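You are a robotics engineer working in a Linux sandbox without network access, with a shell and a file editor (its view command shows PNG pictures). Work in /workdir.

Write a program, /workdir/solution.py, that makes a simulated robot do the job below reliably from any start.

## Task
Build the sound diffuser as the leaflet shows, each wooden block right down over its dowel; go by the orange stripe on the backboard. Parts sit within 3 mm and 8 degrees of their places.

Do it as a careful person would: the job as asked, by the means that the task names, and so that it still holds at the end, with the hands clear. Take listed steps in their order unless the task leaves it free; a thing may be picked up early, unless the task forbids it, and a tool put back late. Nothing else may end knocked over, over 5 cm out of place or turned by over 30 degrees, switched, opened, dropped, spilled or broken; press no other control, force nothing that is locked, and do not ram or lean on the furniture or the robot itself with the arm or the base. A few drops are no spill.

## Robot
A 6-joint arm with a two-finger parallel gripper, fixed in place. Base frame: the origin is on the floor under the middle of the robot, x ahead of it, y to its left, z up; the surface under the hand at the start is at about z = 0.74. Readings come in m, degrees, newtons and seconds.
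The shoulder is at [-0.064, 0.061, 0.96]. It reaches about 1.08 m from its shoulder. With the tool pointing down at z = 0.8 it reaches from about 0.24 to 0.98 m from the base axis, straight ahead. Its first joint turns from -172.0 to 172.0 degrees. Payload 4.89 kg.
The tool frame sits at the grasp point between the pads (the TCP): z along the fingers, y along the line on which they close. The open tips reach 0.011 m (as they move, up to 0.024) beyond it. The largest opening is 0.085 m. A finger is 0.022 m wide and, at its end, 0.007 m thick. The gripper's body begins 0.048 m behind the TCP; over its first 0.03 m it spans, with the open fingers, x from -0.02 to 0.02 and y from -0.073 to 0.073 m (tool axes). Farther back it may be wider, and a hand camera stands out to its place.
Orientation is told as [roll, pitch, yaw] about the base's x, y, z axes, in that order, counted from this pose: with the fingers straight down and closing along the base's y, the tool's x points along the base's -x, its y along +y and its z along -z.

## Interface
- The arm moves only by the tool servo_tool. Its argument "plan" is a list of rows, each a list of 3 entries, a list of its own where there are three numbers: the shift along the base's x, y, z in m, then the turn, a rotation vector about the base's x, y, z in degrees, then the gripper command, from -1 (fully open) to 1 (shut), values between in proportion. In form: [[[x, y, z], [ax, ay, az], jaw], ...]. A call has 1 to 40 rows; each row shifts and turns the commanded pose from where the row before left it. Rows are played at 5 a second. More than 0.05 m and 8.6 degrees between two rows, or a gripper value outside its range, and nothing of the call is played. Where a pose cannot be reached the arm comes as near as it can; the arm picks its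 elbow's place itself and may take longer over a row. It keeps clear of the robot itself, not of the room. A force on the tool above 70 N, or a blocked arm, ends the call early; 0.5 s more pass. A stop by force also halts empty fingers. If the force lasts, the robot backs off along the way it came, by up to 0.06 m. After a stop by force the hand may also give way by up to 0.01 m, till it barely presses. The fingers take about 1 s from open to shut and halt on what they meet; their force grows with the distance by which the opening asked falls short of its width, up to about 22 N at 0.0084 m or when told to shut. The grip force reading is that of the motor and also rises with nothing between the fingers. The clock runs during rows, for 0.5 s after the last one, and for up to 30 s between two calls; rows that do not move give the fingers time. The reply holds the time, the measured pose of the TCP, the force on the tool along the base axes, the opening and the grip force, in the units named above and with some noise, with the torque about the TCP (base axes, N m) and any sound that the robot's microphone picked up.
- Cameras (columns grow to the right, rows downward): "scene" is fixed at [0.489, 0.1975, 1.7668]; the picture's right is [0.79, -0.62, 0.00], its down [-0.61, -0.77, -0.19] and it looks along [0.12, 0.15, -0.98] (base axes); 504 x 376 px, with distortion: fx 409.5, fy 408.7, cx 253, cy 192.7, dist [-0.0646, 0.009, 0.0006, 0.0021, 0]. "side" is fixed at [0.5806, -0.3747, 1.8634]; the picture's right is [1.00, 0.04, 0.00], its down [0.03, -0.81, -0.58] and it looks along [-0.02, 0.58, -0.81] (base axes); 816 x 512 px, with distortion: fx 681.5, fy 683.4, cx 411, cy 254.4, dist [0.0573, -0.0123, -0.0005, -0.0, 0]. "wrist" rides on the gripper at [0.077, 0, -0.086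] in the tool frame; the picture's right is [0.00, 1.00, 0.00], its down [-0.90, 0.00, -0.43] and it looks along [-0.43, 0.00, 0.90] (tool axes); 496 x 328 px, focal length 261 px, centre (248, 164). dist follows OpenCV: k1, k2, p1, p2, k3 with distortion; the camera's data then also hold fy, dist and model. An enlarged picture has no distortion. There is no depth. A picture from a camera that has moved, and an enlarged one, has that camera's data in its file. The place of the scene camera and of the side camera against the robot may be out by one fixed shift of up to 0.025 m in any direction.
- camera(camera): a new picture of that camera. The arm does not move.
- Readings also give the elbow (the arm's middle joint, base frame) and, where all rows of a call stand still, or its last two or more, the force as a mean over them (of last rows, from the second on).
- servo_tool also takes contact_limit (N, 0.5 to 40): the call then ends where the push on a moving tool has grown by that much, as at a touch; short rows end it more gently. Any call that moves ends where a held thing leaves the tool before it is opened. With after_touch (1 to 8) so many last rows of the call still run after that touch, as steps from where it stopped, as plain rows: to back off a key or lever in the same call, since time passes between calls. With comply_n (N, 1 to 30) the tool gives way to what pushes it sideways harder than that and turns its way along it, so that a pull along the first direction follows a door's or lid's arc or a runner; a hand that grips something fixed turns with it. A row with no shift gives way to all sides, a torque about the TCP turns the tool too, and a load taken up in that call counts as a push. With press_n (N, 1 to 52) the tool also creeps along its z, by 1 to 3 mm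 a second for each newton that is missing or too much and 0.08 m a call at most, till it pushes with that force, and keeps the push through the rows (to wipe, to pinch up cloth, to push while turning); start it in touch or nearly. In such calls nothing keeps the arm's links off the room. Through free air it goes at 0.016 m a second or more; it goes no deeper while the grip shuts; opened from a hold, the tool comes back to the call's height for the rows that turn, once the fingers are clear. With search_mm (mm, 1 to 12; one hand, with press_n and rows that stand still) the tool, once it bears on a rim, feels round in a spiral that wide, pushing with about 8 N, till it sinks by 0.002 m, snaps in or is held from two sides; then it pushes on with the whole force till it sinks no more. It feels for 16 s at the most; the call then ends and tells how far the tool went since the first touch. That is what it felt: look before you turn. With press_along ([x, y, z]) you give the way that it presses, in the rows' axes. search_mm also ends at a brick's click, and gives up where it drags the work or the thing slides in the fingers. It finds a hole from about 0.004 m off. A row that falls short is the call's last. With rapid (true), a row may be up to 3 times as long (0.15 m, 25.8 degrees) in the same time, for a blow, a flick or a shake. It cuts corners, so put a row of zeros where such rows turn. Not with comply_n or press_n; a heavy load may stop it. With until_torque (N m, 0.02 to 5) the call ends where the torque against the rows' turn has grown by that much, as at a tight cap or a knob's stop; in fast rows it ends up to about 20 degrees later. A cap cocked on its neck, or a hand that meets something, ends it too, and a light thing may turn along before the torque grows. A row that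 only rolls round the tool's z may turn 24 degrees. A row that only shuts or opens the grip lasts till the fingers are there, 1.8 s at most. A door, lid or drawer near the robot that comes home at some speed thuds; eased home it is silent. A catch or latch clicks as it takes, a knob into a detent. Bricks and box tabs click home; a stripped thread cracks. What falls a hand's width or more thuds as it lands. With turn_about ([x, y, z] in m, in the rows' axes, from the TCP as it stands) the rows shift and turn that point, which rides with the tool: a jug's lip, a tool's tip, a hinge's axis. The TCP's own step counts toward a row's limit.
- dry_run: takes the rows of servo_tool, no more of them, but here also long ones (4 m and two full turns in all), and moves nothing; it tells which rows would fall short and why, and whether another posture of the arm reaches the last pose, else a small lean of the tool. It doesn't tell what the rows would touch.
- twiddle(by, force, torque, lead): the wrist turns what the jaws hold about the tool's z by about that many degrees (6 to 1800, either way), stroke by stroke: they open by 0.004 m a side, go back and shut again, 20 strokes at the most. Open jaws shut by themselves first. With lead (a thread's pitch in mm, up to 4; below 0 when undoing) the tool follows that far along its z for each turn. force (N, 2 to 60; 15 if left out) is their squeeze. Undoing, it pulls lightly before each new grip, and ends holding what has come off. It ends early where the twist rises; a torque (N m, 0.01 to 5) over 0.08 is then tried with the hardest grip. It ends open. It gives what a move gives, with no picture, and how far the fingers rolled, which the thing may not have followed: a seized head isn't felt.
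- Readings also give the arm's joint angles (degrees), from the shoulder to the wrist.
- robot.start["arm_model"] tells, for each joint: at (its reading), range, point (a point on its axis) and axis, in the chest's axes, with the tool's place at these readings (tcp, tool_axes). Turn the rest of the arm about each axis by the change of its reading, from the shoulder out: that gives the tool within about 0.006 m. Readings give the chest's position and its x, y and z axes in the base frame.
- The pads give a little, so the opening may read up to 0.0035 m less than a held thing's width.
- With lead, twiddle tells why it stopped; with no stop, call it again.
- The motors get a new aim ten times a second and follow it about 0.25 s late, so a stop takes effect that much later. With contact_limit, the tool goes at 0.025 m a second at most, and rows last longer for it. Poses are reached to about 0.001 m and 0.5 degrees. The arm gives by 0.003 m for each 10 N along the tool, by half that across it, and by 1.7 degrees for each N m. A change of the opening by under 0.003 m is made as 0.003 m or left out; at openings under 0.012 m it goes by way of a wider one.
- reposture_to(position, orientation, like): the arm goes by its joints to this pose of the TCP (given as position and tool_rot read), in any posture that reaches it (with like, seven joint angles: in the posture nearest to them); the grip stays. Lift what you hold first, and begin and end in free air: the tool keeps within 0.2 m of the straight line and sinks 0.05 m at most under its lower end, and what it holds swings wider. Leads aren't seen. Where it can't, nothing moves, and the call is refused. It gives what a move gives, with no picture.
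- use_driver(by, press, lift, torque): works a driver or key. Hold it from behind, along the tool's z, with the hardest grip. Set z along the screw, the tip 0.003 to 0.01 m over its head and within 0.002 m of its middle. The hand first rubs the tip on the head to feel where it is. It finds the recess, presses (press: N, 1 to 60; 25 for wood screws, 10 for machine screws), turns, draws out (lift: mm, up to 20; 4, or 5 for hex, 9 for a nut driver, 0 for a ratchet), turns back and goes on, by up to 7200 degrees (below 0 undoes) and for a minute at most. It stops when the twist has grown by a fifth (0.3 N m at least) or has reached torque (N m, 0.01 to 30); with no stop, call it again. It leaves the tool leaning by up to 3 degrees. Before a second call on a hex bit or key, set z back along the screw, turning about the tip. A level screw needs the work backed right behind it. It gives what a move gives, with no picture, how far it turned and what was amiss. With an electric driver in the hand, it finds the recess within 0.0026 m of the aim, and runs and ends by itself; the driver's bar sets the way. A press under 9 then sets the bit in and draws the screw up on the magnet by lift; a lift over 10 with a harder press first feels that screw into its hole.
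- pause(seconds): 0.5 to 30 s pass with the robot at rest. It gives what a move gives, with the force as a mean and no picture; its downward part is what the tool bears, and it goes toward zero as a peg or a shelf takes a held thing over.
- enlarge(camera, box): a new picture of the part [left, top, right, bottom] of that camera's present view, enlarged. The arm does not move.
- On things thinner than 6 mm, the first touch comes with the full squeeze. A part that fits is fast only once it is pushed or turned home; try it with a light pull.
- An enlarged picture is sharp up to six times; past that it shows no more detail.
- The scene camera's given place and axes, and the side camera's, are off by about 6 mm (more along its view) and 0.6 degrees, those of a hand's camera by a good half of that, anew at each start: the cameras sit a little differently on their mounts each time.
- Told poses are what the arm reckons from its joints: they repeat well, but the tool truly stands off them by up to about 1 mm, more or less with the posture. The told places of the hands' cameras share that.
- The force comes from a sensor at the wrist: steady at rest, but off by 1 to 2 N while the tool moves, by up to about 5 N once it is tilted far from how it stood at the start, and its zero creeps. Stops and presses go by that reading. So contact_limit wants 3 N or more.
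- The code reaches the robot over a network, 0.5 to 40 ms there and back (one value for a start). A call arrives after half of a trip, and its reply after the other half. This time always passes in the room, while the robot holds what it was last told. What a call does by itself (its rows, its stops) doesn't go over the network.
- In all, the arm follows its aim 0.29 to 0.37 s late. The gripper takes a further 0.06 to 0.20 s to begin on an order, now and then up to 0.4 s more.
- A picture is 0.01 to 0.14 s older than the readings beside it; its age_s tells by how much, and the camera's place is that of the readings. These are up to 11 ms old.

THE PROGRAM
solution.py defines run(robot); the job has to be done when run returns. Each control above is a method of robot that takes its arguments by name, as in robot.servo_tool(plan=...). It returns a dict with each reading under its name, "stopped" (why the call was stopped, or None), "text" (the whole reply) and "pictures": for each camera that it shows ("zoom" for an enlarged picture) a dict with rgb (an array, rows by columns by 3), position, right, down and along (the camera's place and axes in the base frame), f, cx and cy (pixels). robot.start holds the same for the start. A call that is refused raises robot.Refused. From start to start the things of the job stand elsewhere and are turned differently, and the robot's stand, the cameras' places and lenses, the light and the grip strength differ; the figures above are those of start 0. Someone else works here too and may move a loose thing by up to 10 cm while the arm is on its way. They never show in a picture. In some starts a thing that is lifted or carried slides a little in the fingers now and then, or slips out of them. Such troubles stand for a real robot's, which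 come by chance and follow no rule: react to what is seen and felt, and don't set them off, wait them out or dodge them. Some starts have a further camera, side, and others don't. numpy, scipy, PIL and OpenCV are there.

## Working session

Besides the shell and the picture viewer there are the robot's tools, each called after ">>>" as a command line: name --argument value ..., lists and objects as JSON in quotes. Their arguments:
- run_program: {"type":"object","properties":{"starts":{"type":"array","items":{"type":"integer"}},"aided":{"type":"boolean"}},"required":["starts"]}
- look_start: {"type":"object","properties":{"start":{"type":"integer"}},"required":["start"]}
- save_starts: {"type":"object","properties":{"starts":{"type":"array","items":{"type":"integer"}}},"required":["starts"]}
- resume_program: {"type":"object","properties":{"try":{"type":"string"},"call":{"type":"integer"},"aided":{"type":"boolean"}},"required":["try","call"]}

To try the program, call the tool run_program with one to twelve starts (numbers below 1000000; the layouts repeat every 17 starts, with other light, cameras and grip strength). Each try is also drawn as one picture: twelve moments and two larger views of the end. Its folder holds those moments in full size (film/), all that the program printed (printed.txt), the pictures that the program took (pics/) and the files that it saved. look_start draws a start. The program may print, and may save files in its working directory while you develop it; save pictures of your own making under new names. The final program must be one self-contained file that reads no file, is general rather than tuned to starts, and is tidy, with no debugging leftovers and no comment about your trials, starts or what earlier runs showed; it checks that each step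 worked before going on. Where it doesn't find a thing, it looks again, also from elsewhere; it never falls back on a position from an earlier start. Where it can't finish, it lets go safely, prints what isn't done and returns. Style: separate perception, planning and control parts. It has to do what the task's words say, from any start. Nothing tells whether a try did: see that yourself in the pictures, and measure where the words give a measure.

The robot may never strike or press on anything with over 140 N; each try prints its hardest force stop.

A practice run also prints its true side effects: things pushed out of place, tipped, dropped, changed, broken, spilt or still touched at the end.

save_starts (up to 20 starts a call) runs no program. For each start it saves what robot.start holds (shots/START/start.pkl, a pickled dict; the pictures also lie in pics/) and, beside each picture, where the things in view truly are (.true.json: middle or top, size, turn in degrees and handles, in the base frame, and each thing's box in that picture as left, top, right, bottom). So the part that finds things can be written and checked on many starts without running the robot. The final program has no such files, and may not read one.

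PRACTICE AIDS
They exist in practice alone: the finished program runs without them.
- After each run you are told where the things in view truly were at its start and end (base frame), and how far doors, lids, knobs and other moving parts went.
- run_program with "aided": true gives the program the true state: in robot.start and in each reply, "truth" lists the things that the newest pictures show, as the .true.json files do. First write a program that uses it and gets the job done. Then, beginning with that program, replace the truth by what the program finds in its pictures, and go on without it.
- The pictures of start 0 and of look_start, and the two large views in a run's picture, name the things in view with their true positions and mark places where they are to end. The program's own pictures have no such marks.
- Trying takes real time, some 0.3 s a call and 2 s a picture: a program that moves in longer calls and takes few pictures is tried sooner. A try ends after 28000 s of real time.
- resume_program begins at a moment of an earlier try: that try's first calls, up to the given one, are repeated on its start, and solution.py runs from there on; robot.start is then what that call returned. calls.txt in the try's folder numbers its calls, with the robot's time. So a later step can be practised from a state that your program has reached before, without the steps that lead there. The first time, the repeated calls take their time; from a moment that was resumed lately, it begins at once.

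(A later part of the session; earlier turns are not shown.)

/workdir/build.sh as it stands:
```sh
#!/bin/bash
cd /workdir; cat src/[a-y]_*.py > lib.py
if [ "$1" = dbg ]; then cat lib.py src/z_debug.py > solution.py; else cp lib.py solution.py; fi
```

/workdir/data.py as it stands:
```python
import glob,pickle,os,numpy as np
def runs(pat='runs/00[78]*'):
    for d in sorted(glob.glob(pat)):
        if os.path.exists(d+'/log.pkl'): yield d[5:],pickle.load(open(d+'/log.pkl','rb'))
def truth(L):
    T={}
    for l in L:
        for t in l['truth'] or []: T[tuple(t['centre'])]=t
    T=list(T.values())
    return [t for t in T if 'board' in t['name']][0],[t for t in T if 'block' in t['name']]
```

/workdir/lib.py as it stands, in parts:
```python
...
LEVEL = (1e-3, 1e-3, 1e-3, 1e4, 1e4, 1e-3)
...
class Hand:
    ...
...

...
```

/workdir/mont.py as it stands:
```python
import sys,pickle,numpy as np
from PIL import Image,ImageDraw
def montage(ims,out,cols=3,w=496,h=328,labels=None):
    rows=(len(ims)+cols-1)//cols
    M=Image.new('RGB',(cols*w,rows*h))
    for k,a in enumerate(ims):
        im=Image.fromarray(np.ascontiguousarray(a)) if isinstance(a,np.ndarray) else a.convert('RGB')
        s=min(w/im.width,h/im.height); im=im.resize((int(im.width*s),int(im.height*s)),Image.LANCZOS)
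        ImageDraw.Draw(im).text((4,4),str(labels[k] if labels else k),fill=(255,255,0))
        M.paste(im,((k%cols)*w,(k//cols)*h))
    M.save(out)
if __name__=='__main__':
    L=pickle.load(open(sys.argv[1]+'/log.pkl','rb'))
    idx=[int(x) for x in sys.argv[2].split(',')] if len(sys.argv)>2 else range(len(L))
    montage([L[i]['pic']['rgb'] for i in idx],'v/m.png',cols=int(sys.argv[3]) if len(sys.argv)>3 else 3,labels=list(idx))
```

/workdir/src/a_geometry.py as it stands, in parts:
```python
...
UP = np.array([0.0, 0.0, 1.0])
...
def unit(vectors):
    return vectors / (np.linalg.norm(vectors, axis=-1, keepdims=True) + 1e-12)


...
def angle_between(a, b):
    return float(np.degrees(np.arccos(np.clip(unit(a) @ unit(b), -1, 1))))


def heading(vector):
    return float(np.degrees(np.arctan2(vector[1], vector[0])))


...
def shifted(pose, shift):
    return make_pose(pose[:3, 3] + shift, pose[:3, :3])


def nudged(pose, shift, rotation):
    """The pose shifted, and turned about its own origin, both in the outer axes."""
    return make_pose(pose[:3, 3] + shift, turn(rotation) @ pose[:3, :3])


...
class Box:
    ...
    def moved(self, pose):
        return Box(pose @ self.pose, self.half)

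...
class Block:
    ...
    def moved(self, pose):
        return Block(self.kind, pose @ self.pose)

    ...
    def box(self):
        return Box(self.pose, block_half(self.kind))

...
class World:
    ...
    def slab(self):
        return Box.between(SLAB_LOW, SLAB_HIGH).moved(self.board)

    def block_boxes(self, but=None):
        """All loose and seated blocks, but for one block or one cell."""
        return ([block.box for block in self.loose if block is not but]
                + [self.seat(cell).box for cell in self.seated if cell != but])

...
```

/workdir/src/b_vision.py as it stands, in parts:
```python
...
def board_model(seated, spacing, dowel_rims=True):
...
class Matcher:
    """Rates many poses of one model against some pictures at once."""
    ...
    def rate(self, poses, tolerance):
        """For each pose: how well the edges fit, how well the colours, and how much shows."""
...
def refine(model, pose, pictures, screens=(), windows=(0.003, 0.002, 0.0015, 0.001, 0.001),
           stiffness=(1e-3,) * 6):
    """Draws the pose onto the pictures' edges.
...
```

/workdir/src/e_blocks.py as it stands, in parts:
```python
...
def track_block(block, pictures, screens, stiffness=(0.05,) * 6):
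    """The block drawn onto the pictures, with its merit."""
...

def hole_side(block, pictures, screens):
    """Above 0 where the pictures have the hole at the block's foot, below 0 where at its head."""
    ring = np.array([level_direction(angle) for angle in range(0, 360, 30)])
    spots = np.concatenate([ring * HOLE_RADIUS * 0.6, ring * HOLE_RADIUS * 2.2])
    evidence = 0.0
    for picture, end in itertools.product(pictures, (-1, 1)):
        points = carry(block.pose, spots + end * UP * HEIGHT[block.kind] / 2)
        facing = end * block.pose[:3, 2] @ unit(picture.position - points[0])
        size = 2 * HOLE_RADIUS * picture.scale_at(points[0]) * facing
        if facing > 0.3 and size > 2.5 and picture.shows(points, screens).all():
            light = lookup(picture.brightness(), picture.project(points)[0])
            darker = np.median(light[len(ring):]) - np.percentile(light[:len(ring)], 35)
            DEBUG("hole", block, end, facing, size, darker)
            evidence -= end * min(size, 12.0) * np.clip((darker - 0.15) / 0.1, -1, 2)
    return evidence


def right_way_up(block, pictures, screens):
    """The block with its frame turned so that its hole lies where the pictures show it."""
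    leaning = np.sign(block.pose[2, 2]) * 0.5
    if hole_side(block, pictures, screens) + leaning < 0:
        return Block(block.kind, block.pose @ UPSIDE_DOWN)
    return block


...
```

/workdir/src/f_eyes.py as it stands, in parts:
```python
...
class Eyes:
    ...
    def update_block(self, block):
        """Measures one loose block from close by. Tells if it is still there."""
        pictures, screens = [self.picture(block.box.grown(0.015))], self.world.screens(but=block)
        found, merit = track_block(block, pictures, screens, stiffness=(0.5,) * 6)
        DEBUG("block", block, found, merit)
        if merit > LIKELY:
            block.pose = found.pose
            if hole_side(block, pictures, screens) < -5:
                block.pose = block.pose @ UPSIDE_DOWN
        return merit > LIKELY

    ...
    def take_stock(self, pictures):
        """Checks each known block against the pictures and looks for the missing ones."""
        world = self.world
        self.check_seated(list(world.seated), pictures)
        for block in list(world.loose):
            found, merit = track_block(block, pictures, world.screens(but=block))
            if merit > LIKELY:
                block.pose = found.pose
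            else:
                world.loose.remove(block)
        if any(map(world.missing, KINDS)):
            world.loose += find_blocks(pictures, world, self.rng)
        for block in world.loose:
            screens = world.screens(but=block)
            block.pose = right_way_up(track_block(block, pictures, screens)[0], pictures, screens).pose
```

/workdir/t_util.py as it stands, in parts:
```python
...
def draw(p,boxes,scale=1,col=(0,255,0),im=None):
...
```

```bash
    def leaving_cost(self, block, held, obstacles, wanted):
        """What it costs to leave a held block at a pose."""
        tool = block.pose @ inverse(held.pose)
        if angle_between(tool[:3, 2], -UP) > MOST_LEAN:
            return np.inf
        column = self.navigator.column(tool, held)
        if not self.kinematics.reaches(column):
            return np.inf
        room = min(self.navigator.room(column, RELEASE_OPENING, obstacles),
                   self.navigator.room(column[:1], SIDE, obstacles))
        if room < 0.0008:
            return np.inf
        _, roll, spare = self.kinematics.joints(column)
        return shortfall(room, wanted) + 0.05 * shortfall(spare.min(), 0.04) + 0.002 * abs(roll[0])

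    def cell_is_clear(self, cell):
        seat = self.world.seat(cell)
        shaft = Box(shifted(seat.pose, UP * 0.06), seat.box.half + UP * 0.06)
        return not self.world.loose or gaps(shaft.pose[None], shaft.half[None],
                                            [block.box for block in self.world.loose]).min() > 0.0005

    def seating(self, held, cells):
        """The best of the cells for a held block, and which way round, or None."""
        if angle_between(held.pose[:3, 2], -UP) > MOST_SEATING_PITCH:
            return None
        choices = []
        for cell in filter(self.cell_is_clear, cells):
            seat, obstacles = self.world.seat(cell), self.world.obstacles(but=cell)
            for quarter in range(4):
                block = Block(held.kind, seat.pose @ make_pose(axes=turn(UP * 90.0 * quarter)))
                camera = carry(block.pose @ inverse(held.pose), CAMERA_PLACE)
                outside = np.linalg.norm((camera - self.world.board[:3, 3])[:2])
                choices.append(Placement(block, cell, self.leaving_cost(block, held, obstacles, 0.004) + 2 * outside))
        best = min(choices, key=lambda choice: choice.cost, default=None)
        return best if best and np.isfinite(best.cost) else None

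    def free_spots(self, near, radius):
        """Roomy places on the mat, the best first."""
        mat = self.world.mat
        ticks = [np.arange(-half + radius, half - radius, 0.012) for half in mat.half[:2] - 0.008]
        spots = carry(mat.pose, [(x, y, mat.half[2]) for x in ticks[0] for y in ticks[1]])
        room = np.full(len(spots), 0.05 + radius)
        for box in self.world.screens():
            outside = np.abs(carry(inverse(box.pose), spots + UP * 0.012)) - box.half
            room = np.minimum(room, np.linalg.norm(np.maximum(outside, 0), axis=1))
        far = np.maximum(np.linalg.norm((spots - self.kinematics.shoulder)[:, :2], axis=1) - 0.75, 0)
        worth = np.where(room > radius + 0.004, room - 0.2 * far - 0.03 * np.linalg.norm(spots - near, axis=1), -1)
        chosen = []
        while len(chosen) < 10 and worth.max() > -1:
            chosen.append(spots[np.argmax(worth)])
            worth[np.linalg.norm(spots - chosen[-1], axis=1) < 0.03] = -1
        return chosen

    def setting_down(self, held, near):
        """A place on the mat for a held block: standing if it can, else lying. Or None."""
        obstacles = self.world.obstacles()
        for roll, cost in ((0.0, STAND_COST), (90.0, LAY_COST), (-90.0, LAY_COST)):
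            axes = turn([0.0, roll, 0.0])
            if angle_between((axes @ held.pose[:3, :3].T)[:, 2], -UP) > MOST_LEAN:
                continue
            extent = np.abs(axes) @ held.box.half
            choices = []
            for rank, spot in enumerate(self.free_spots(near, np.hypot(*extent[:2]))):
                for yaw in range(0, 360, 30):
                    # A lying block is easiest to stand up where it lies across the arm.
                    awkward = abs(roll) / 90 * 2 * abs(np.cos(np.radians(yaw)))
                    pose = make_pose(spot + UP * extent[2], turn(UP * (self.navigator.azimuth(spot) + yaw)) @ axes)
                    block = Block(held.kind, pose)
                    extra = self.leaving_cost(block, held, obstacles, 0.005) + 0.3 * rank + awkward
                    choices.append(Placement(block, None, cost + extra))
                if min(choice.cost for choice in choices) < cost + 0.3 * rank + 1:
                    break
            best = min(choices, key=lambda choice: choice.cost, default=None)
            if best and np.isfinite(best.cost):
                return best
        return None

    def placement(self, held, due, near):
        """Where a held block goes: onto a dowel if its kind is due and it can, else on the mat."""
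        cells = self.world.open_cells(held.kind) if held.kind == due else []
        return self.seating(held, cells) or self.setting_down(held, near)

    def best_grasp(self, blocks, due):
        """The cheapest grasp on one of the blocks with which it can also be put somewhere."""
        best, least, placements = None, np.inf, {}
        for grasp in sorted((grasp for block in blocks for grasp in self.grasps(block)), key=lambda g: g.cost):
            if grasp.cost >= least:
                break
            cost = grasp.cost + self.taking_cost(grasp, self.world.obstacles(but=grasp.block))
            if cost >= least:
                continue
            key = (id(grasp.block), grasp.held.pose.tobytes())
            if key not in placements:
                placements[key] = self.without(grasp.block).placement(grasp.held, due, grasp.block.centre)
            if placements[key] and cost + placements[key].cost < least:
                best, least = grasp, cost + placements[key].cost
        DEBUG("plan", best, least)
        return best

    def without(self, block):
        """A planner for the world in which a block has been taken up."""
        world = copy.copy(self.world)
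        world.loose = [other for other in world.loose if other is not block]
        return Planner(Navigator(self.kinematics, world), world)

    def next_grasp(self, due):
        """On a block that lies on the backboard, else on one that is due, else on one in its way."""
        world = self.world
        wanted = [block for block in world.loose if block.kind == due]
        strays = [block for block in world.loose
                  if (np.abs(carry(inverse(world.board), block.centre)[:2]) < SLAB_HIGH[0]).all()]

        def gap_to_wanted(block):
            return min((distance(block.pose, other.pose) for other in wanted), default=np.inf)

        neighbours = sorted((block for block in world.loose if block.kind != due and gap_to_wanted(block) < 0.12),
                            key=gap_to_wanted)
        for blocks in [strays, wanted] + [[block] for block in neighbours]:
            grasp = self.best_grasp(blocks, due) if blocks else None
            if grasp:
                return grasp
        return None

    def descent(self, placement):
        """Offsets from the seat to pass through, from over the neighbours down to the dowel.

        Beside a neighbour that has none opposite, the block keeps a little away from it.
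        """
        world, (column, row) = self.world, placement.cell
        sides = {step: HEIGHT[world.seated[column + step[0], row + step[1]]]
                 for step in itertools.product((-1, 0, 1), repeat=2)
                 if (column + step[0], row + step[1]) in world.seated}
        offsets = []
        for level in sorted(set(sides.values()), reverse=True):
            push = sum((np.array(step) for step, top in sides.items() if top >= level and 0 in step), np.zeros(2))
            offsets += [np.r_[-0.0008 * push, level + above] for above in (0.006, -0.003)]
        offsets.append(UP * (DOWEL_HEIGHT + 0.005))
        return [world.board[:3, :3] @ offset for offset in offsets]
E
cat > src/h_control.py <<'E'


# ======================================================================================
# Control
# ======================================================================================

class Setback(Exception):
    """Something is not as believed; the robot has to look again."""


class Hand:
    """Moves the tool and the fingers, and keeps the last readings."""

    def __init__(self, robot):
        self.robot = robot
        self._note(robot.start)
        self.aim = self.pose  # the commanded pose
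        self.jaw = 1.0 - 2.0 * min(self.opening / FULL_OPENING, 1.0)

    def _note(self, reply):
        self.pose = tool_pose(reply)
        self.opening = reply["width"]
        self.force = np.array(reply["contact_force"])
        self.stopped = reply["stopped"]

    def _play(self, rows, **options):
        self._note(self.robot.servo_tool(plan=rows, **options))

    def _still(self, count):
        return [[[0.0] * 3, [0.0] * 3, self.jaw]] * count

    @property
    def grips_block(self):
        return self.jaw > 0.9 and abs(self.opening - SIDE) < 0.004

    def follow(self, waypoints, step=0.03, **options):
        """Moves through the waypoints. Tells whether the tool got to the last one."""
        rows, last = [], self.aim
        for pose in waypoints:
            shift, rotation = pose[:3, 3] - last[:3, 3], turn_vector(pose[:3, :3] @ last[:3, :3].T)
            count = int(max(np.linalg.norm(shift) / step, np.linalg.norm(rotation) / 8.0)) + 1
            rows += [[(shift / count).tolist(), (rotation / count).tolist(), self.jaw]] * count
            last = pose
        rows += self._still(2)
        for first in range(0, len(rows), 40):
            self._play(rows[first:first + 40], **options)
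            if self.stopped:
                break
        arrived = (not self.stopped and distance(self.pose, last) < 0.004
                   and np.linalg.norm(turn_vector(self.pose[:3, :3] @ last[:3, :3].T)) < 3.0)
        self.aim = last if arrived else self.pose
        return arrived

    def move(self, waypoints, step=0.03):
        """Moves through free air; any stop is a setback."""
        if not self.follow(waypoints, step) and (self.stopped or not self.follow(waypoints[-1:], step)):
            raise Setback(f"the move ended early: {self.stopped or 'out of reach'}")

    def correct(self, pose):
        """Moves by what the readings still differ from a pose."""
        self.aim = self.pose
        self.move([pose], step=0.01)

    def feel(self, waypoints, limit, step=0.002):
        """Moves slowly and stops at a touch. Tells whether the tool got to the last waypoint."""
        return self.follow(waypoints, step, contact_limit=limit)

    def press_down(self, force, search=None):
        options = {"search_mm": search} if search else {}
        self._play(self._still(8), press_n=force, press_along=[0.0, 0.0, -1.0], **options)
        self.aim = self.pose

    def set_opening(self, opening):
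        jaw = 1.0 - 2.0 * opening / FULL_OPENING
        if abs(jaw - self.jaw) > 0.01:
            self.jaw = jaw
            self._play(self._still(4))
E
cat > src/i_job.py <<'E'


# ======================================================================================
# The job
# ======================================================================================

MOST_ROUNDS = 70  # of taking a block, putting it somewhere, or looking again
RETRY_OFFSETS = 0.001 * np.array([(0, 0), (0, 0), (0.8, 0), (-0.8, 0), (0, 0.8), (0, -0.8)])


class Job:
    def __init__(self, robot):
        self.world = World()
        self.hand = Hand(robot)
        self.eyes = Eyes(robot, self.hand, self.world)
        self.navigator = Navigator(Kinematics(robot.start), self.world)
        self.planner = Planner(self.navigator, self.world)
        self.given_up = set()  # kinds of which no further block can be had

    # ---- getting about ----

    def rise(self):
        """Goes straight up to the height of travel, slowly at first."""
        hand = self.hand
        top = self.navigator.raised(hand.aim, self.world.held)
        height = top[2, 3] - hand.aim[2, 3]
        if height > 0.002:
            slow = [shifted(hand.aim, UP * z) for z in (0.004, 0.01, 0.018, 0.03, 0.045) if z < height]
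            hand.move(slow + [top], step=0.02)

    def travel(self, goal):
        self.rise()
        if distance(self.hand.aim, goal) + np.abs(self.hand.aim - goal)[:3, :3].max() > 0.002:
            self.hand.move(self.navigator.route(self.hand.aim, goal))

    def pictures_from(self, views, box=None):
        for view in views:
            self.travel(view)
            yield self.eyes.picture(box)

    # ---- looking ----

    def board_guesses(self):
        """From the room's cameras first, then from the wrist's all over the table."""
        for camera in self.eyes.room_cameras:
            yield self.eyes.guess_board(self.eyes.room_picture(camera))
        for picture in self.pictures_from(self.navigator.search_views()):
            yield self.eyes.guess_board(picture)

    def find_board(self):
        world = self.world
        for guess in self.board_guesses():
            if guess is None:
                continue
            for _ in range(2):
                point = guess[:3, 3]
                views = self.navigator.views([(point, 0.42, self.navigator.azimuth(point), 10)])
                guess = next(map(self.eyes.guess_board, self.pictures_from(views)), None)
                if guess is None:
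                    break
                world.board = guess
                pictures = self.pictures_from(self.navigator.calibration_views(), world.slab().grown(0.02))
                if self.eyes.calibrate(list(pictures)):
                    return True
            world.board = None
        return False

    def read_plan(self):
        """Reads the leaflet till two readings agree, the second from close in front of it."""
        for picture in self.pictures_from(self.navigator.leaflet_views()):
            first = read_leaflet(picture)
            if first is None:
                continue
            self.world.leaflet = Box.between(SHEET_LOW, SHEET_HIGH).moved(first.pose).grown(0.015)
            views = self.navigator.views([(first.pose[:3, 3], 0.33, heading(first.pose[:3, 1]), -25)])
            panel = Box(first.pose, np.array([0.085, 0.085, 0.0]))
            second = next(map(read_leaflet, self.pictures_from(views, panel)), None)
            DEBUG("leaflet", first, second)
            if second and second.plan == first.plan:
                self.world.plan = second.plan
                self.world.leaflet = Box.between(SHEET_LOW, SHEET_HIGH).moved(second.pose)
                return True
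        return False

    def survey(self):
        """Looks the table over for the backboard and all blocks, more widely if any is missing."""
        world, navigator = self.world, self.navigator
        if world.mat is None:
            point = world.board[:3, 3]
            views = navigator.views((point, 0.48, navigator.azimuth(point) + yaw, 10) for yaw in (-25, 35))
            world.mat = find_mat(list(self.pictures_from(views)), world)
        pictures = []
        for wide in (False, True):
            pictures += self.pictures_from(navigator.survey_views(wide))
            nearest = sorted(pictures, key=lambda picture: np.linalg.norm(picture.position - world.board[:3, 3]))
            if not self.eyes.update_board(nearest[:6], spread=0.2):
                continue
            self.eyes.take_stock(pictures)
            world.mat = find_mat(pictures, world)
            DEBUG("survey", pictures)
            if not any(world.missing(kind) for kind in KINDS if kind not in self.given_up):
                break

    def inspect(self):
        """Checks all seated blocks from above. Tells whether they are as believed."""
        pictures = list(self.pictures_from(self.navigator.board_views(), self.world.slab().grown(0.05)))
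        if not self.eyes.update_board(pictures, spread=0.2):
            raise Setback("the backboard isn't where it was")
        count = len(self.world.seated)
        self.eyes.check_seated(list(self.world.seated), pictures)
        return len(self.world.seated) == count

    # ---- handling a block ----

    def fetch(self, grasp):
        """Takes a block up, looking at it on the way down to it."""
        hand, world, block = self.hand, self.world, grasp.block
        self.travel(self.navigator.raised(grasp.tool, way=grasp.way))
        hand.set_opening(grasp.opening)
        if not self.eyes.all_in_place(self.eyes.picture()):
            raise Setback("a block isn't where it was")
        tips = carry(grasp.tool, UP * tip_reach(grasp.opening))
        over = block.box.corners()[:, 2].max() - tips[2] + 0.016
        if hand.aim[2, 3] - grasp.tool[2, 3] > over + 0.003:
            if not hand.feel([shifted(grasp.tool, grasp.way * over)], limit=8, step=0.005):
                raise Setback("the hand met something on its way down")
        believed = block.pose
        if not self.eyes.update_block(block):
            world.loose.remove(block)
            raise Setback("the block isn't where it was")
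        tool = block.pose @ inverse(believed) @ grasp.tool
        if distance(tool, grasp.tool) > 0.003 or np.abs(tool - grasp.tool)[:3, :3].max() > 0.07:
            return
        if block.tilt < 3:  # it stands flat, so only its place and its turn are new
            tool = shifted(make_pose(block.centre, turn(UP * heading((block.pose @ inverse(believed))[:3, 0])))
                           @ shifted(grasp.tool, -believed[:3, 3]), 0.0)
        if not hand.feel([shifted(tool, grasp.way * (over - 0.006)), tool], limit=7, step=0.003):
            raise Setback("the fingers met something")
        hand.set_opening(0.0)
        if not hand.grips_block:
            hand.set_opening(grasp.opening)
            raise Setback("the fingers didn't close on the block")
        world.loose.remove(block)
        world.held = Block(block.kind, inverse(hand.pose) @ tool @ grasp.held.pose)
        self.rise()

    def measure_held(self):
        if not self.hand.grips_block:
            raise Setback("the block has left the fingers")
        if not self.eyes.update_held():
            raise Setback("the block doesn't show in the fingers")

    def held_block(self):
        return self.world.held.moved(self.hand.pose)

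    def let_go(self):
        self.hand.set_opening(RELEASE_OPENING)
        self.world.held = None

    def deliver(self, due):
        """Takes the held block to its dowel, or to where it can be taken better."""
        self.rise()
        self.measure_held()
        placement = self.planner.placement(self.world.held, due, self.hand.pose[:3, 3])
        if placement is None:
            raise Setback("there is no place for the block")
        self.travel(self.navigator.raised(placement.tool(self.world.held), self.world.held))
        picture = self.eyes.picture()
        if not self.eyes.all_in_place(picture):
            raise Setback("a block isn't where it was")
        if placement.cell is None:
            self.set_down(placement)
        else:
            self.seat(placement, picture)

    def set_down(self, placement):
        hand, world = self.hand, self.world
        self.measure_held()
        tool = placement.tool(world.held)
        if not np.isfinite(self.planner.leaving_cost(placement.block, world.held, world.obstacles(), 0.0)):
            return
        hand.correct(self.navigator.raised(tool, world.held))
        if hand.feel([shifted(tool, UP * 0.008)], limit=8, step=0.005):
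            hand.feel([shifted(tool, -UP * 0.002)], limit=4, step=0.001)
        self.measure_held()
        if self.held_block().box.corners()[:, 2].min() > world.mat_z + 0.004:
            raise Setback("the block met something on its way down")
        world.loose.append(self.held_block())
        self.let_go()
        self.rise()

    def line_up(self, placement, offset):
        """Brings the held block to an offset from its seat. Tells whether the hand has room there."""
        hand, world = self.hand, self.world
        on_board = inverse(world.board) @ placement.block.pose
        for _ in range(4):
            self.measure_held()
            if not self.eyes.update_board([self.eyes.picture()], spread=0.02):
                raise Setback("the backboard isn't where it was")
            placement.block = Block(world.held.kind, world.board @ on_board)
            obstacles = world.obstacles(but=placement.cell)
            if not np.isfinite(self.planner.leaving_cost(placement.block, world.held, obstacles, 0.0)):
                return False
            goal = placement.block.moved(make_pose(offset))
            miss = (self.held_block().box.corners() - goal.box.corners())[CORNERS[:, 2] < 0]
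            DEBUG("lineup", miss)
            if np.abs(miss[:, :2]).max() < 0.0005 and np.abs(miss[:, 2]).max() < 0.002:
                break
            hand.correct(shifted(placement.tool(world.held), offset))
        return True

    def height_over(self, placement):
        self.measure_held()
        return self.held_block().foot[2] - placement.block.foot[2]

    def lower_onto_dowel(self, placement, offsets):
        """Lowers the lined-up block, and presses if its hole's rim catches. Tells if it is down."""
        hand = self.hand
        tool = shifted(hand.aim, -offsets[0] + UP * (placement.block.foot + offsets[0] - self.held_block().foot)[2])
        if len(offsets) == 1 or hand.feel([shifted(tool, offset) for offset in offsets[1:]], limit=5):
            hand.feel([shifted(tool, -UP * 0.0008)], limit=10)
        height = self.height_over(placement)
        DEBUG("lowered", height)
        if 0.0015 < height < DOWEL_HEIGHT - 0.0007:
            hand.press_down(14)
            height = self.height_over(placement)
            DEBUG("pressed", height)
        return height < 0.0015

    def seat(self, placement, picture):
        hand, world = self.hand, self.world
        board = world.board
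        if not self.eyes.update_board([picture], spread=0.02):
            raise Setback("the backboard isn't where it was")
        placement.block = placement.block.moved(world.board @ inverse(board))
        self.measure_held()
        for retry in RETRY_OFFSETS:
            offsets = [offset + np.r_[retry, 0.0] for offset in self.planner.descent(placement)]
            over = shifted(placement.tool(world.held), offsets[0])
            if over[2, 3] < hand.aim[2, 3] - 0.01:
                if not hand.feel([shifted(over, UP * (hand.aim[2, 3] - over[2, 3] - 0.005)), over], 8, 0.005):
                    raise Setback("the block met something on its way down")
            else:
                hand.move([shifted(hand.aim, UP * (over[2, 3] - hand.aim[2, 3]))], step=0.006)
            if not self.line_up(placement, offsets[0]):
                return
            if self.lower_onto_dowel(placement, offsets):
                self.let_go()
                world.seated[placement.cell] = placement.block.kind
                self.rise()
                self.eyes.check_seated([placement.cell], [self.eyes.picture(placement.block.box.grown(0.02))])
                return
        raise Setback("the block doesn't go over its dowel")

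    # ---- the whole ----

    def due_kind(self):
        """The kind of the leaflet's first step that isn't finished."""
        return next((kind for kind in KINDS if self.world.open_cells(kind) and kind not in self.given_up), None)

    def step(self):
        """Does the next thing. Tells whether anything is left to do."""
        world, due = self.world, self.due_kind()
        if world.held:
            self.deliver(due)
        elif due is None:
            return not self.inspect()
        else:
            self.rise()
            grasp = self.planner.next_grasp(due)
            if grasp is None:
                self.survey()
                grasp = self.planner.next_grasp(due)
            if grasp is None:
                self.given_up.add(due)
            else:
                self.fetch(grasp)
        return True

    def recover(self):
        """Backs off upward, opens empty fingers and looks at everything again."""
        hand = self.hand
        if self.world.held and not hand.grips_block:
            self.world.held = None
        hand.aim = hand.pose
        self.rise()
        if not self.world.held:
            hand.set_opening(FULL_OPENING)
        self.survey()

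    def build(self):
        shaken = True
        for _ in range(MOST_ROUNDS):
            try:
                if shaken:
                    self.recover()
                    shaken = False
                if not self.step():
                    return
            except Setback as setback:
                print(f"Looking again, since {setback}.")
                shaken = True

    def withdraw(self):
        """Puts down what is still held and takes the hand clear."""
        hand, world = self.hand, self.world
        for _ in range(3):
            try:
                if world.held and hand.grips_block:
                    self.deliver(due=None)
                else:
                    world.held = None
                    self.rise()
                    hand.set_opening(FULL_OPENING)
                    return
            except Setback:
                hand.aim = hand.pose

    def report(self):
        world = self.world
        if world.board is None:
            print("Not done: the backboard wasn't found.")
        elif not world.plan:
            print("Not done: the leaflet couldn't be read.")
        elif len(world.seated) < len(CELLS):
            left = [f"{len(world.open_cells(kind))} {kind}" for kind in KINDS if world.open_cells(kind)]
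            print(f"Not done: these blocks aren't on their dowels: {', '.join(left)}.")
        else:
            print("Done: all blocks are down on their dowels as the leaflet shows.")


def run(robot):
    job = Job(robot)
    try:
        if job.find_board() and job.read_plan():
            job.build()
    except (Setback, robot.Refused) as trouble:
        print(f"Stopping, since {trouble}.")
    job.withdraw()
    job.report()
E
cat > src/z_debug.py <<'E'


# ---------------- debug (not in the final program) ----------------
import pickle, time, sys
np.set_printoptions(precision=2, suppress=True, linewidth=220)
_LOG = open("dbg.txt", "w"); _J = {}; _N = {"calls": 0, "dump": 0}; _RECENT = []
def _p(*a): print(f"[{_N['calls']}]", *a, file=_LOG, flush=True)
def _strip(p):
    q = copy.copy(p); q.rgb = p.rgb.astype(np.uint8); q._maps = {}; return q
def _dump(tag, pics):
    _N["dump"] += 1
    def plain(o):
        if isinstance(o, (Box, Block, World, Picture)): return (type(o).__name__, {k: plain(v) for k, v in vars(o).items()})
        if isinstance(o, list): return [plain(v) for v in o]
        return o
    j = _J["job"]
    pickle.dump(dict(pics=plain([_strip(p) for p in pics]), world=plain(j.world), tool=j.hand.pose, truth=_J.get("all"), start=_J["start"]), open(f"d{_N['dump']:02d}_{tag}.pkl", "wb"))
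    _p("dump", _N["dump"], tag)
def _near(block):
    T = [t for t in _J.get("all", []) if "block" in t["name"]]
    if not T: return ""
    t = min(T, key=lambda t: np.linalg.norm(block.centre - t["centre"]))
    return f"err{(block.centre - t['centre']) * 1000} tilt{t.get('tilt', 0)}"
def DEBUG(tag, *a):
    j = _J["job"]; w = j.world
    if tag == "seed": _p(f"seed {a[0]} {a[1]*1000} v{a[2]:.2f} m{a[4]:.2f} tilt{a[3].tilt:.0f}", _near(a[3]))
    elif tag == "hole":
        if a[4] > 0.07: _p(f"hole {a[0].kind} tilt{a[0].tilt:.0f} end{a[1]} facing{a[2]:.2f} size{a[3]:.1f} darker{a[4]:.2f}")
    elif tag == "calib": _p(f"calib {a[0]:.2f}")
    elif tag == "mount": _p("mount", a[0][:3, 3] * 1000, turn_vector(a[0][:3, :3]), "board", a[1][:3, 3] * 1000, f"{heading(a[1][:3,0]):.2f} miss {a[2]:.2f}")
    elif tag == "board": _p(f"board m{a[1]:.2f} moved", (a[0] - w.board)[:2, 3] * 1000, f"{wrap(heading(a[0][:3,0]) - heading(w.board[:3,0])):.2f}")
    elif tag == "held": _p(f"held m{a[1]:.2f}", a[0].centre * 1000, turn_vector(a[0].pose[:3, :3] @ FINGERS_DOWN), "change", (a[0].centre - w.held.centre) * 1000)
    elif tag == "block": _p(f"block m{a[2]:.2f} change", (a[1].centre - a[0].centre) * 1000, turn_vector(a[1].pose[:3, :3] @ a[0].pose[:3, :3].T))
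    elif tag == "gone": _p("gone", a[0].kind, a[0].centre, a[1:], _near(a[0]))
    elif tag == "seated": _p("seated", a[0], f"m{a[2]:.2f} shown{a[3]:.2f}", np.array(misfit(a[1], w.seat(a[0]))) * [1000, 1000, 1, 1])
    elif tag == "plan":
        g = a[0]
        _p("plan none" if g is None else f"PLAN {g.block.kind} {g.block.centre*1000} tilt{g.block.tilt:.0f} pitch{angle_between(g.held.pose[:3,2], -UP):.0f} open{g.opening} cost{a[1]:.1f} cpu{time.process_time():.0f}")
    elif tag == "leaflet": _p("leaflet", [(r and (round(r.doubt, 2), "".join(r.plan[c][0] for c in CELLS))) for r in a])
    elif tag == "survey":
        _p("survey: missing", [w.missing(k) for k in KINDS], "mat", w.mat.half * 2000, f"{heading(w.mat.pose[:3,0]):.0f} cpu{time.process_time():.0f}")
        for b in w.loose:
            if _near(b) and len(w.seated) == 0 or b.tilt > 3: _p("   ", b.kind, b.centre * 1000, f"tilt{b.tilt:.0f}", _near(b))
        _dump("survey", a[0])
    elif tag == "lineup": _p("lineup", a[0].mean(0) * 1000, f"max {np.abs(a[0][:, :2]).max()*1000:.2f}")
    elif tag in ("lowered", "pressed"): _p(tag, f"{a[0]*1000:.1f}", j.hand.force)
    else: _p(tag, *a)
class _Spy:
    def __init__(s, r): s._r = r; s.start = r.start; s.Refused = r.Refused
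    def __getattr__(s, name):
        f = getattr(s._r, name)
        def call(**k):
            r = f(**k); _N["calls"] += 1
            if r.get("truth"):
                old = [t for t in _J.get("all", []) if all(np.linalg.norm(np.subtract(t["centre"], u["centre"])) > 0.02 for u in r["truth"])]
                _J["all"] = r["truth"] + old
            if r.get("stopped"): _p("STOPPED", r["stopped"][:150], r["position"], r["contact_force"], r["torque"], r["width"])
            return r
        return call
_init, _picture, _sinit, _run = Job.__init__, Eyes.picture, Setback.__init__, run
def _i(s, robot): _J["job"] = s; _init(s, robot)
def _pic(s, *a, **k):
    p = _picture(s, *a, **k); _RECENT.append(p); del _RECENT[:-4]; return p
def _s(s, text): _sinit(s, text); _p("SETBACK", text); _dump("setback", _RECENT)
Job.__init__, Eyes.picture, Setback.__init__ = _i, _pic, _s
def run(robot):
    _J["start"] = {k: v for k, v in robot.start.items() if k != "pictures"}
    try: _run(_Spy(robot))
    finally: _p(f"END cpu{time.process_time():.0f}")
E
./build.sh dbg && python3 -c "import ast;ast.parse(open('/workdir/solution.py').read())" && df -h /workdir | tail -1 && du -sh runs
```

```text
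/dev/vda        252G  1.8G   80G   3% /
374M	runs
```

```bash
cd /workdir && python3 - <<'E'
s=open('src/i_job.py').read()
a=s.index("        if block.tilt < 3:"); b=s.index("        if not hand.feel([shifted(tool, grasp.way * (over - 0.006))")
s=s[:a]+s[b:]
open('src/i_job.py','w').write(s)
s=open('src/e_blocks.py').read()
s=s.replace('''def hole_side(''','''def levelled(pose):
    """A block that nearly rests on a face does rest on it."""
    upright = max(np.r_[pose[:3, :3].T, -pose[:3, :3].T], key=lambda axis: axis[2])
    lean = angle_between(upright, UP)
    return nudged(pose, 0.0, unit(np.cross(upright, UP)) * lean) if lean < 3.5 else pose


def hole_side(''')
open('src/e_blocks.py','w').write(s)
s=open('src/f_eyes.py').read()
s=s.replace('''            block.pose = found.pose
            if hole_side''','''            block.pose = levelled(found.pose)
            if hole_side''')
s=s.replace('''block.pose = right_way_up(track_block(block, pictures, screens)[0], pictures, screens).pose''','''block.pose = levelled(right_way_up(track_block(block, pictures, screens)[0], pictures, screens).pose)''')
open('src/f_eyes.py','w').write(s)
E
./build.sh dbg
```

```text
(no output)
```

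>>> run_program --starts '[0]' --aided true

```text
start 0: the program ran to its end; ended at 1005 s after 454 calls; force stops 0; side effects: none; picture: runs/009_start0/film.png
truly, at the start (base frame, m): diffuser backboard middle [0.621, 0.412, 0.766], turned -44.0 degrees; diffuser block middle [0.458, 0.437, 0.763], turned 134.0 degrees; diffuser block middle [0.719, 0.16, 0.763], turned -34.0 degrees; diffuser block middle [0.783, 0.14, 0.763], turned -43.0 degrees; diffuser block middle [0.358, 0.563, 0.776], turned 61.0 degrees; diffuser block middle [0.368, 0.459, 0.761], turned -179.0 degrees; diffuser block middle [0.649, 0.215, 0.776], turned 84.0 degrees; diffuser block middle [0.558, 0.574, 0.776], turned -83.0 degrees; diffuser block middle [0.746, 0.224, 0.776], turned 128.0 degrees; diffuser block middle [0.848, 0.232, 0.788], turned 94.0 degrees; diffuser block middle [0.422, 0.63, 0.788], turned 43.0 degrees; diffuser block middle [0.465, 0.578, 0.788], turned -46.0 degrees; diffuser block middle [0.735, 0.314, 0.788], turned -46.0 degrees; diffuser block middle [0.853, 0.323, 0.801], turned -42.0 degrees; diffuser block middle [0.895, 0.278, 0.801], turned -33.0 degrees; diffuser block middle [0.472, 0.697, 0.801], turned -43.0 degrees
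truly, at the end (base frame, m): diffuser backboard middle [0.621, 0.412, 0.766], turned -44.0 degrees; diffuser block middle [0.625, 0.331, 0.781], turned -44.0 degrees; diffuser block middle [0.568, 0.387, 0.781], turned 136.0 degrees; diffuser block middle [0.68, 0.444, 0.781], turned -133.0 degrees; diffuser block middle [0.358, 0.563, 0.776], turned 61.0 degrees; diffuser block middle [0.596, 0.471, 0.781], turned -134.0 degrees; diffuser block middle [0.649, 0.215, 0.776], turned 84.0 degrees; diffuser block middle [0.558, 0.574, 0.776], turned -83.0 degrees; diffuser block middle [0.746, 0.224, 0.776], turned 128.0 degrees; diffuser block middle [0.623, 0.5, 0.806], turned 47.0 degrees; diffuser block middle [0.422, 0.63, 0.788], turned 43.0 degrees; diffuser block middle [0.465, 0.578, 0.788], turned -46.0 degrees; diffuser block middle [0.735, 0.314, 0.788], turned -46.0 degrees; diffuser block middle [0.653, 0.472, 0.819], turned 47.0 degrees; diffuser block middle [0.568, 0.443, 0.819], turned 136.0 degrees; diffuser block middle [0.653, 0.359, 0.819], turned 136.0 degrees
Not done: these blocks aren't on their dowels: 4 orange, 3 teal.
```

```bash
cd /workdir/runs/009_start0 && ls | head -20; du -sh .; grep -v seed dbg.txt | cut -c1-170 | head -130; tail -1 dbg.txt
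```

```text
calls.txt
d01_survey.pkl
d02_survey.pkl
d03_survey.pkl
d04_survey.pkl
d05_survey.pkl
d06_survey.pkl
dbg.txt
film
film.png
pics
printed.txt
solution.py
100M	.
[17] calib 0.79
[17] calib 0.81
[17] calib 0.84
[17] calib 0.78
[17] calib 0.79
[17] calib 0.76
[17] calib 0.77
[17] mount [ 2.45 -1.86  4.66] [ 0.08 -0.06 -0.71] board [623.86 415.19 769.5 ] -43.51 miss 0.21
[21] leaflet [(0.46, 'obctctobtobccbto'), (0.45, 'obctctobtobccbto')]
[45] board m0.55 moved [ 0.52 -0.22] -0.29
[45] survey: missing [0, 2, 1, 1] mat [326. 698.  11.] 46 cpu41
[45]     brown [467.53 697.79 802.12] tilt0 err[-4.47  0.79  1.12] tilt0
[45]     brown [852.35 327.2  798.46] tilt0 err[-0.65  4.2  -2.54] tilt0
[45]     brown [524.87 643.99 802.31] tilt0 err[ 52.87 -53.01   1.31] tilt0
[45]     teal [847.88 235.72 791.29] tilt4 err[-0.12  3.72  3.29] tilt0
[45]     teal [419.14 629.54 791.27] tilt0 err[-2.86 -0.46  3.27] tilt0
[45]     teal [462.94 578.55 790.61] tilt0 err[-2.06  0.55  2.61] tilt0
[45]     orange [648.6  211.93 781.3 ] tilt0 err[-0.4  -3.07  5.3 ] tilt0
[45]     orange [355.04 558.6  778.78] tilt0 err[-2.96 -4.4   2.78] tilt0
[45]     cream [783.97 142.17 765.86] tilt0 err[0.97 2.17 2.86] tilt0
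[45]     cream [717.58 159.04 766.31] tilt0 err[-1.42 -0.96  3.31] tilt0
[45]     cream [459.28 438.85 764.92] tilt0 err[1.28 1.85 1.92] tilt0
[45]     cream [363.35 458.03 756.92] tilt19 err[-4.65 -0.97 -4.08] tilt21
[45] dump 1 survey
[81] board m0.57 moved [-0.46 -0.62] -0.28
[81] survey: missing [0, 4, 3, 1] mat [326. 698.  11.] 46 cpu99
[81]     brown [468.16 698.38 801.86] tilt0 err[-3.84  1.38  0.86] tilt0
[81]     brown [851.48 326.31 801.3 ] tilt0 err[-1.52  3.31  0.3 ] tilt0
[81]     brown [525.05 645.34 801.51] tilt0 err[ 53.05 -51.66   0.51] tilt0
[81]     teal [847.54 235.31 790.69] tilt0 err[-0.46  3.31  2.69] tilt0
[81]     cream [784.35 142.34 764.98] tilt0 err[1.35 2.34 1.98] tilt0
[81]     cream [717.8  158.9  764.39] tilt0 err[-1.2  -1.1   1.39] tilt0
[81]     cream [458.83 438.83 764.09] tilt0 err[0.83 1.83 1.09] tilt0
[81]     cream [367.48 457.82 762.36] tilt20 err[-0.52 -1.18  1.36] tilt21
[81] dump 2 survey
[81] PLAN cream [458.83 438.83 764.09] tilt0 pitch0 open0.056 cost1.1 cpu100
[86] block m0.91 change [-1.56 -2.68  0.43] [0.68 0.12 0.16]
[87] PLAN cream [457.26 436.14 764.52] tilt0 pitch0 open0.056 cost1.1 cpu101
[91] block m0.91 change [-0.2  -0.23  0.19] [0.5  0.22 0.14]
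[95] held m0.88 [-1.78  1.14 19.68] [0.2  0.7  0.02] change [-0.86  0.54  0.49]
[97] board m0.69 moved [-1.01  1.49] 0.44
[98] held m0.84 [-0.89  0.67 19.33] [ 0.16 -0.55 -0.11] change [ 0.88 -0.47 -0.36]
[100] held m0.92 [-1.16  0.57 19.56] [ 0.2  -0.62 -0.15] change [-0.27 -0.11  0.24]
[101] board m0.74 moved [0.41 0.1 ] 0.16
[101] lineup [ 0.59 -0.93 -0.27] max 1.11
[103] held m0.90 [-1.19  0.74 19.41] [ 0.2  -0.48 -0.15] change [-0.04  0.17 -0.15]
[104] board m0.74 moved [ 0.22 -0.03] -0.02
[104] lineup [-0.42 -0.22 -0.23] max 0.53
[106] held m0.90 [-1.14  0.73 19.17] [ 0.2  -0.6  -0.14] change [ 0.05 -0.01 -0.24]
[107] board m0.76 moved [-0.25 -0.1 ] -0.01
[107] lineup [0.55 0.65 0.03] max 0.76
[109] held m0.90 [-1.09  0.67 19.28] [ 0.2  -0.76 -0.16] change [ 0.05 -0.06  0.11]
[110] board m0.74 moved [0.27 0.03] -0.01
[110] lineup [-0.29  0.03  0.4 ] max 0.40
[112] held m0.91 [-0.71  0.49 19.07] [ 0.19 -0.69 -0.18] change [ 0.38 -0.18 -0.22]
[112] lowered 0.7 [-0.9 -0.9  3.9]
[115] seated (3, 0) m0.91 shown1.00 [1.05 1.36 0.39 0.34]
[115] PLAN cream [784.35 142.34 764.98] tilt0 pitch0 open0.056 cost1.1 cpu103
[120] block m0.56 change [ 0.31 -0.46 -0.4 ] [-0.07 -0.39  0.39]
[124] held m0.91 [ 0.7   1.06 19.62] [ 0.21  0.77 -0.01] change [-0.35  0.3   0.  ]
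[126] board m0.75 moved [ 0.38 -1.69] -0.04
[127] held m0.87 [ 1.41  0.76 19.81] [ 0.13 -0.67 -0.1 ] change [ 0.72 -0.3   0.19]
[129] held m0.92 [ 1.43  0.97 19.43] [ 0.19 -0.48 -0.08] change [ 0.02  0.21 -0.38]
[130] board m0.68 moved [-0.1  0.6] 0.08
[130] lineup [0.64 0.67 0.49] max 0.74
[132] held m0.92 [ 1.72  0.5  19.67] [ 0.16 -0.49 -0.19] change [ 0.28 -0.48  0.24]
[133] board m0.69 moved [ 0.07 -0.36] 0.00
[133] lineup [-0.32  0.05  0.36] max 0.35
[135] held m0.93 [ 1.51  1.03 19.5 ] [ 0.21 -0.59 -0.1 ] change [-0.21  0.53 -0.17]
[135] lowered 1.0 [-1.8 -0.8  3.9]
[138] seated (2, 3) m0.92 shown1.00 [0.42 1.5  0.64 0.36]
[138] PLAN cream [717.8  158.9  764.39] tilt0 pitch0 open0.056 cost1.2 cpu104
[143] block m0.92 change [0.2  0.01 0.22] [-0.03 -0.5   0.64]
[147] held m0.79 [ 0.42  1.05 19.43] [0.2  0.6  0.02] change [-0.14  0.59 -0.36]
[149] board m0.69 moved [-0.17  1.8 ] 0.02
[150] held m0.89 [ 0.67  0.47 19.42] [ 0.22 -0.75 -0.21] change [ 0.25 -0.59 -0.01]
[152] held m0.90 [ 0.61  0.58 19.16] [ 0.21 -0.64 -0.12] change [-0.07  0.11 -0.26]
[153] board m0.70 moved [0.81 0.26] -0.04
[153] lineup [-0.91 -0.26  0.65] max 0.92
[155] held m0.89 [ 0.73  0.31 19.1 ] [0.1  0.06 0.03] change [ 0.12 -0.27 -0.06]
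[156] board m0.70 moved [ 0.25 -0.07] 0.01
[156] lineup [-0.89  0.46  0.8 ] max 0.96
[158] held m0.90 [ 0.88  0.67 19.4 ] [ 0.21 -0.68 -0.1 ] change [0.15 0.36 0.29]
[159] board m0.71 moved [-0.2   0.25] -0.04
[159] lineup [ 0.47 -0.51 -0.6 ] max 0.52
[161] held m0.90 [ 0.86  0.61 19.4 ] [ 0.22 -1.01 -0.12] change [-0.02 -0.06  0.  ]
[162] board m0.71 moved [0.05 0.03] 0.02
[162] lineup [ 0.31 -0.57 -0.59] max 0.61
[165] held m0.87 [ 0.59  0.79 19.49] [ 0.25 -1.01 -0.16] change [-0.27  0.18  0.09]
[165] lowered 1.0 [-1. -1.  4.]
[168] seated (1, 0) m0.90 shown1.00 [1.44 1.45 0.67 0.36]
[168] PLAN cream [367.48 457.82 762.36] tilt20 pitch0 open0.056 cost1.6 cpu105
[173] block m0.77 change [0.16 1.07 0.33] [-0.24 -1.    0.15]
[177] held m0.82 [-0.42  0.75 21.19] [ 0.13 -1.02 -0.07] change [0.13 1.75 0.38]
[179] board m0.60 moved [-0.19 -0.91] -0.07
[180] held m0.88 [ 0.35  0.85 19.99] [ 0.05 -2.78  0.08] change [ 0.77  0.1  -1.2 ]
[182] held m0.92 [-0.47  0.9  21.66] [ 0.19 -2.28 -0.11] change [-0.82  0.05  1.67]
[183] board m0.66 moved [0.11 0.38] -0.05
[183] lineup [-0.67  1.24 -0.86] max 1.30
[185] held m0.91 [-0.48  0.75 21.4 ] [ 0.18 -2.48 -0.14] change [-0.01 -0.14 -0.26]
[186] board m0.68 moved [0.03 0.11] 0.02
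[186] lineup [ 0.18 -0.09 -0.3 ] max 0.23
[188] held m0.93 [-0.37  0.97 21.19] [ 0.19 -2.39 -0.09] change [ 0.11  0.22 -0.21]
[188] lowered 1.2 [-0.5 -0.6  4.4]
[191] seated (0, 2) m0.92 shown1.00 [0.79 1.6  0.7  0.3 ]
[211] board m0.51 moved [-0.9  -0.51] -0.46
[211] seated (3, 0) m0.41 shown5.95 [0.92 1.13 0.37 0.49]
[211] seated (2, 3) m0.40 shown7.67 [1.06 0.57 1.01 1.18]
[211] seated (1, 0) m0.44 shown5.87 [1.03 1.05 0.17 1.04]
[211] seated (0, 2) m0.39 shown7.07 [1.05 0.11 0.3  1.97]
[211] survey: missing [0, 1, 1, 0] mat [326. 698.  11.] 46 cpu136
[211]     brown [893.6  281.84 804.39] tilt4 err[-1.4   3.84  3.39] tilt0
[211] dump 3 survey
[247] board m0.54 moved [ 0.22 -0.81] -0.26
[247] seated (3, 0) m0.38 shown14.06 [1.44 0.75 0.84 1.7 ]
[247] seated (2, 3) m0.38 shown14.61 [2.21 1.17 0.57 1.9 ]
[247] seated (1, 0) m0.40 shown12.40 [1.06 1.35 0.2  1.74]
[247] seated (0, 2) m0.39 shown13.26 [1.12 0.95 0.09 2.38]
[247] survey: missing [0, 4, 3, 1] mat [326. 698.  11.] 46 cpu189
[247] dump 4 survey
[247] PLAN teal [847.67 235.17 791.27] tilt0 pitch0 open0.056 cost0.2 cpu189
[252] block m0.87 change [-0.41 -2.92 -1.83] [-0.25 -0.13  0.74]
[253] PLAN teal [847.26 232.25 789.44] tilt0 pitch0 open0.056 cost0.2 cpu189
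[257] block m0.88 change [-0.12 -0.27 -0.06] [0.01 0.   0.59]
[261] held m0.90 [-1.    1.3  41.41] [-0.2  -0.41  0.11] change [ 0.61 -0.77 -1.32]
[263] board m0.66 moved [1.01 0.2 ] 0.84
[264] held m0.85 [-1.11  1.26 42.27] [-0.18 -0.11  0.09] change [-0.12 -0.04  0.86]
[266] held m0.89 [-1.03  1.04 42.08] [ 0.   -0.07  0.04] change [ 0.09 -0.22 -0.18]
[267] board m0.65 moved [0.05 0.18] -0.00
[267] lineup [ 1.55 -2.29 -0.38] max 2.32
[454] END cpu289
```

```bash
cd /workdir && cat >> t_util.py <<'E'
def revive(o):
    if isinstance(o,tuple) and len(o)==2 and isinstance(o[0],str) and o[0] in('Box','Block','World','Picture'):
        c=globals()[o[0]]; x=c.__new__(c); x.__dict__.update({k:revive(v) for k,v in o[1].items()})
        if o[0]=='Picture': x.rgb=x.rgb.astype(np.float32)
        return x
    if isinstance(o,list): return [revive(v) for v in o]
    return o
def load(path):
    d=pickle.load(open(glob.glob(path+'*')[0],'rb')); d['pics']=revive(d['pics']); d['world']=revive(d['world']); return d
def show(d,idx=None,cols=3,out='v/m.png'):
    w=d['world']; ims=[]
    idx=range(len(d['pics'])) if idx is None else idx
    for i in idx:
        p=d['pics'][i]; im=draw(p,w.block_boxes()+[w.slab()]+([w.mat] if w.mat else [])+([w.leaflet] if w.leaflet else [])+([w.held.box.moved(d['tool'])] if w.held else []))
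        ims.append(im)
    montage(ims,out,cols=cols,labels=list(idx))
E
./build.sh dbg; cat > t8.py <<'E'
from t_util import *
d=load('runs/009_start0/d01'); w=d['world']
for p in d['pics']:
    m=board_model({},0.008,False)
    T=refine(m,w.board,[p],windows=(0.006,0.004,.003,.002,.001,.001),stiffness=LEVEL)
    print(p.position,p.focal,p.centre,p.size,(T-w.board)[:3,3]*1000,round(heading(T[:3,0])-heading(w.board[:3,0]),2),Matcher(m,[p]).rate(T[None],0.001)[0])
show(d,range(9))
E
python3 t8.py; head -30 runs/009_start0/calls.txt | cut -c1-150; ls runs/009_start0/pics | head -8; cat runs/009_start0/pics/005*.json
```

```text
[0.8 0.2 1.1] [260.6 260.6] [248. 164.] [496 328] [-3.73 -3.51 -1.72] 0.12 [0.67]
[0.72 0.31 1.1 ] [260.6 260.6] [248. 164.] [496 328] [-1.86 -1.71 -1.26] 0.26 [0.76]
[0.64 0.43 1.11] [260.6 260.6] [248. 164.] [496 328] [ 0.02 -0.4   0.67] 0.29 [0.78]
[0.53 0.54 1.11] [260.6 260.6] [248. 164.] [496 328] [ 2.64  0.97 -0.83] 0.31 [0.81]
[0.42 0.65 1.11] [260.6 260.6] [248. 164.] [496 328] [4.07 3.34 1.51] 0.34 [0.65]
[0.3  0.53 1.11] [260.6 260.6] [248. 164.] [496 328] [-7.73  3.94 10.91] 0.35 [0.47]
[0.41 0.42 1.11] [260.6 260.6] [248. 164.] [496 328] [ 0.91  3.05 -0.97] 0.34 [0.69]
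[0.52 0.31 1.11] [260.6 260.6] [248. 164.] [496 328] [-2.16  1.97 -0.36] 0.34 [0.7]
[0.63 0.21 1.11] [260.6 260.6] [248. 164.] [496 328] [-1.36 -2.93  4.48] 0.29 [0.65]
[0.74 0.1  1.11] [260.6 260.6] [248. 164.] [496 328] [-5.69 -0.6  -2.23] 0.19 [0.65]
1 0.0 s camera
2 7.0 s servo_tool
3 7.1 s camera
4 11.4 s servo_tool
5 11.4 s enlarge
6 15.3 s servo_tool
7 15.3 s enlarge
8 19.2 s servo_tool
9 19.3 s enlarge
10 23.2 s servo_tool
11 23.2 s enlarge
12 27.1 s servo_tool
13 27.1 s enlarge
14 31.1 s servo_tool
15 31.1 s enlarge
16 35.0 s servo_tool
17 35.0 s enlarge
18 40.1 s servo_tool
19 40.1 s camera
20 44.1 s servo_tool
21 44.1 s enlarge
22 48.1 s servo_tool
23 48.1 s camera
24 52.0 s servo_tool
25 52.1 s camera
26 56.1 s servo_tool
27 56.1 s camera
28 60.0 s servo_tool
29 60.0 s camera
30 64.0 s servo_tool
000_scene.json
000_scene.png
000_side.json
000_side.png
000_wrist.json
000_wrist.png
001_scene.json
001_scene.pngcat: 'runs/009_start0/pics/005*.json': No such file or directory
```

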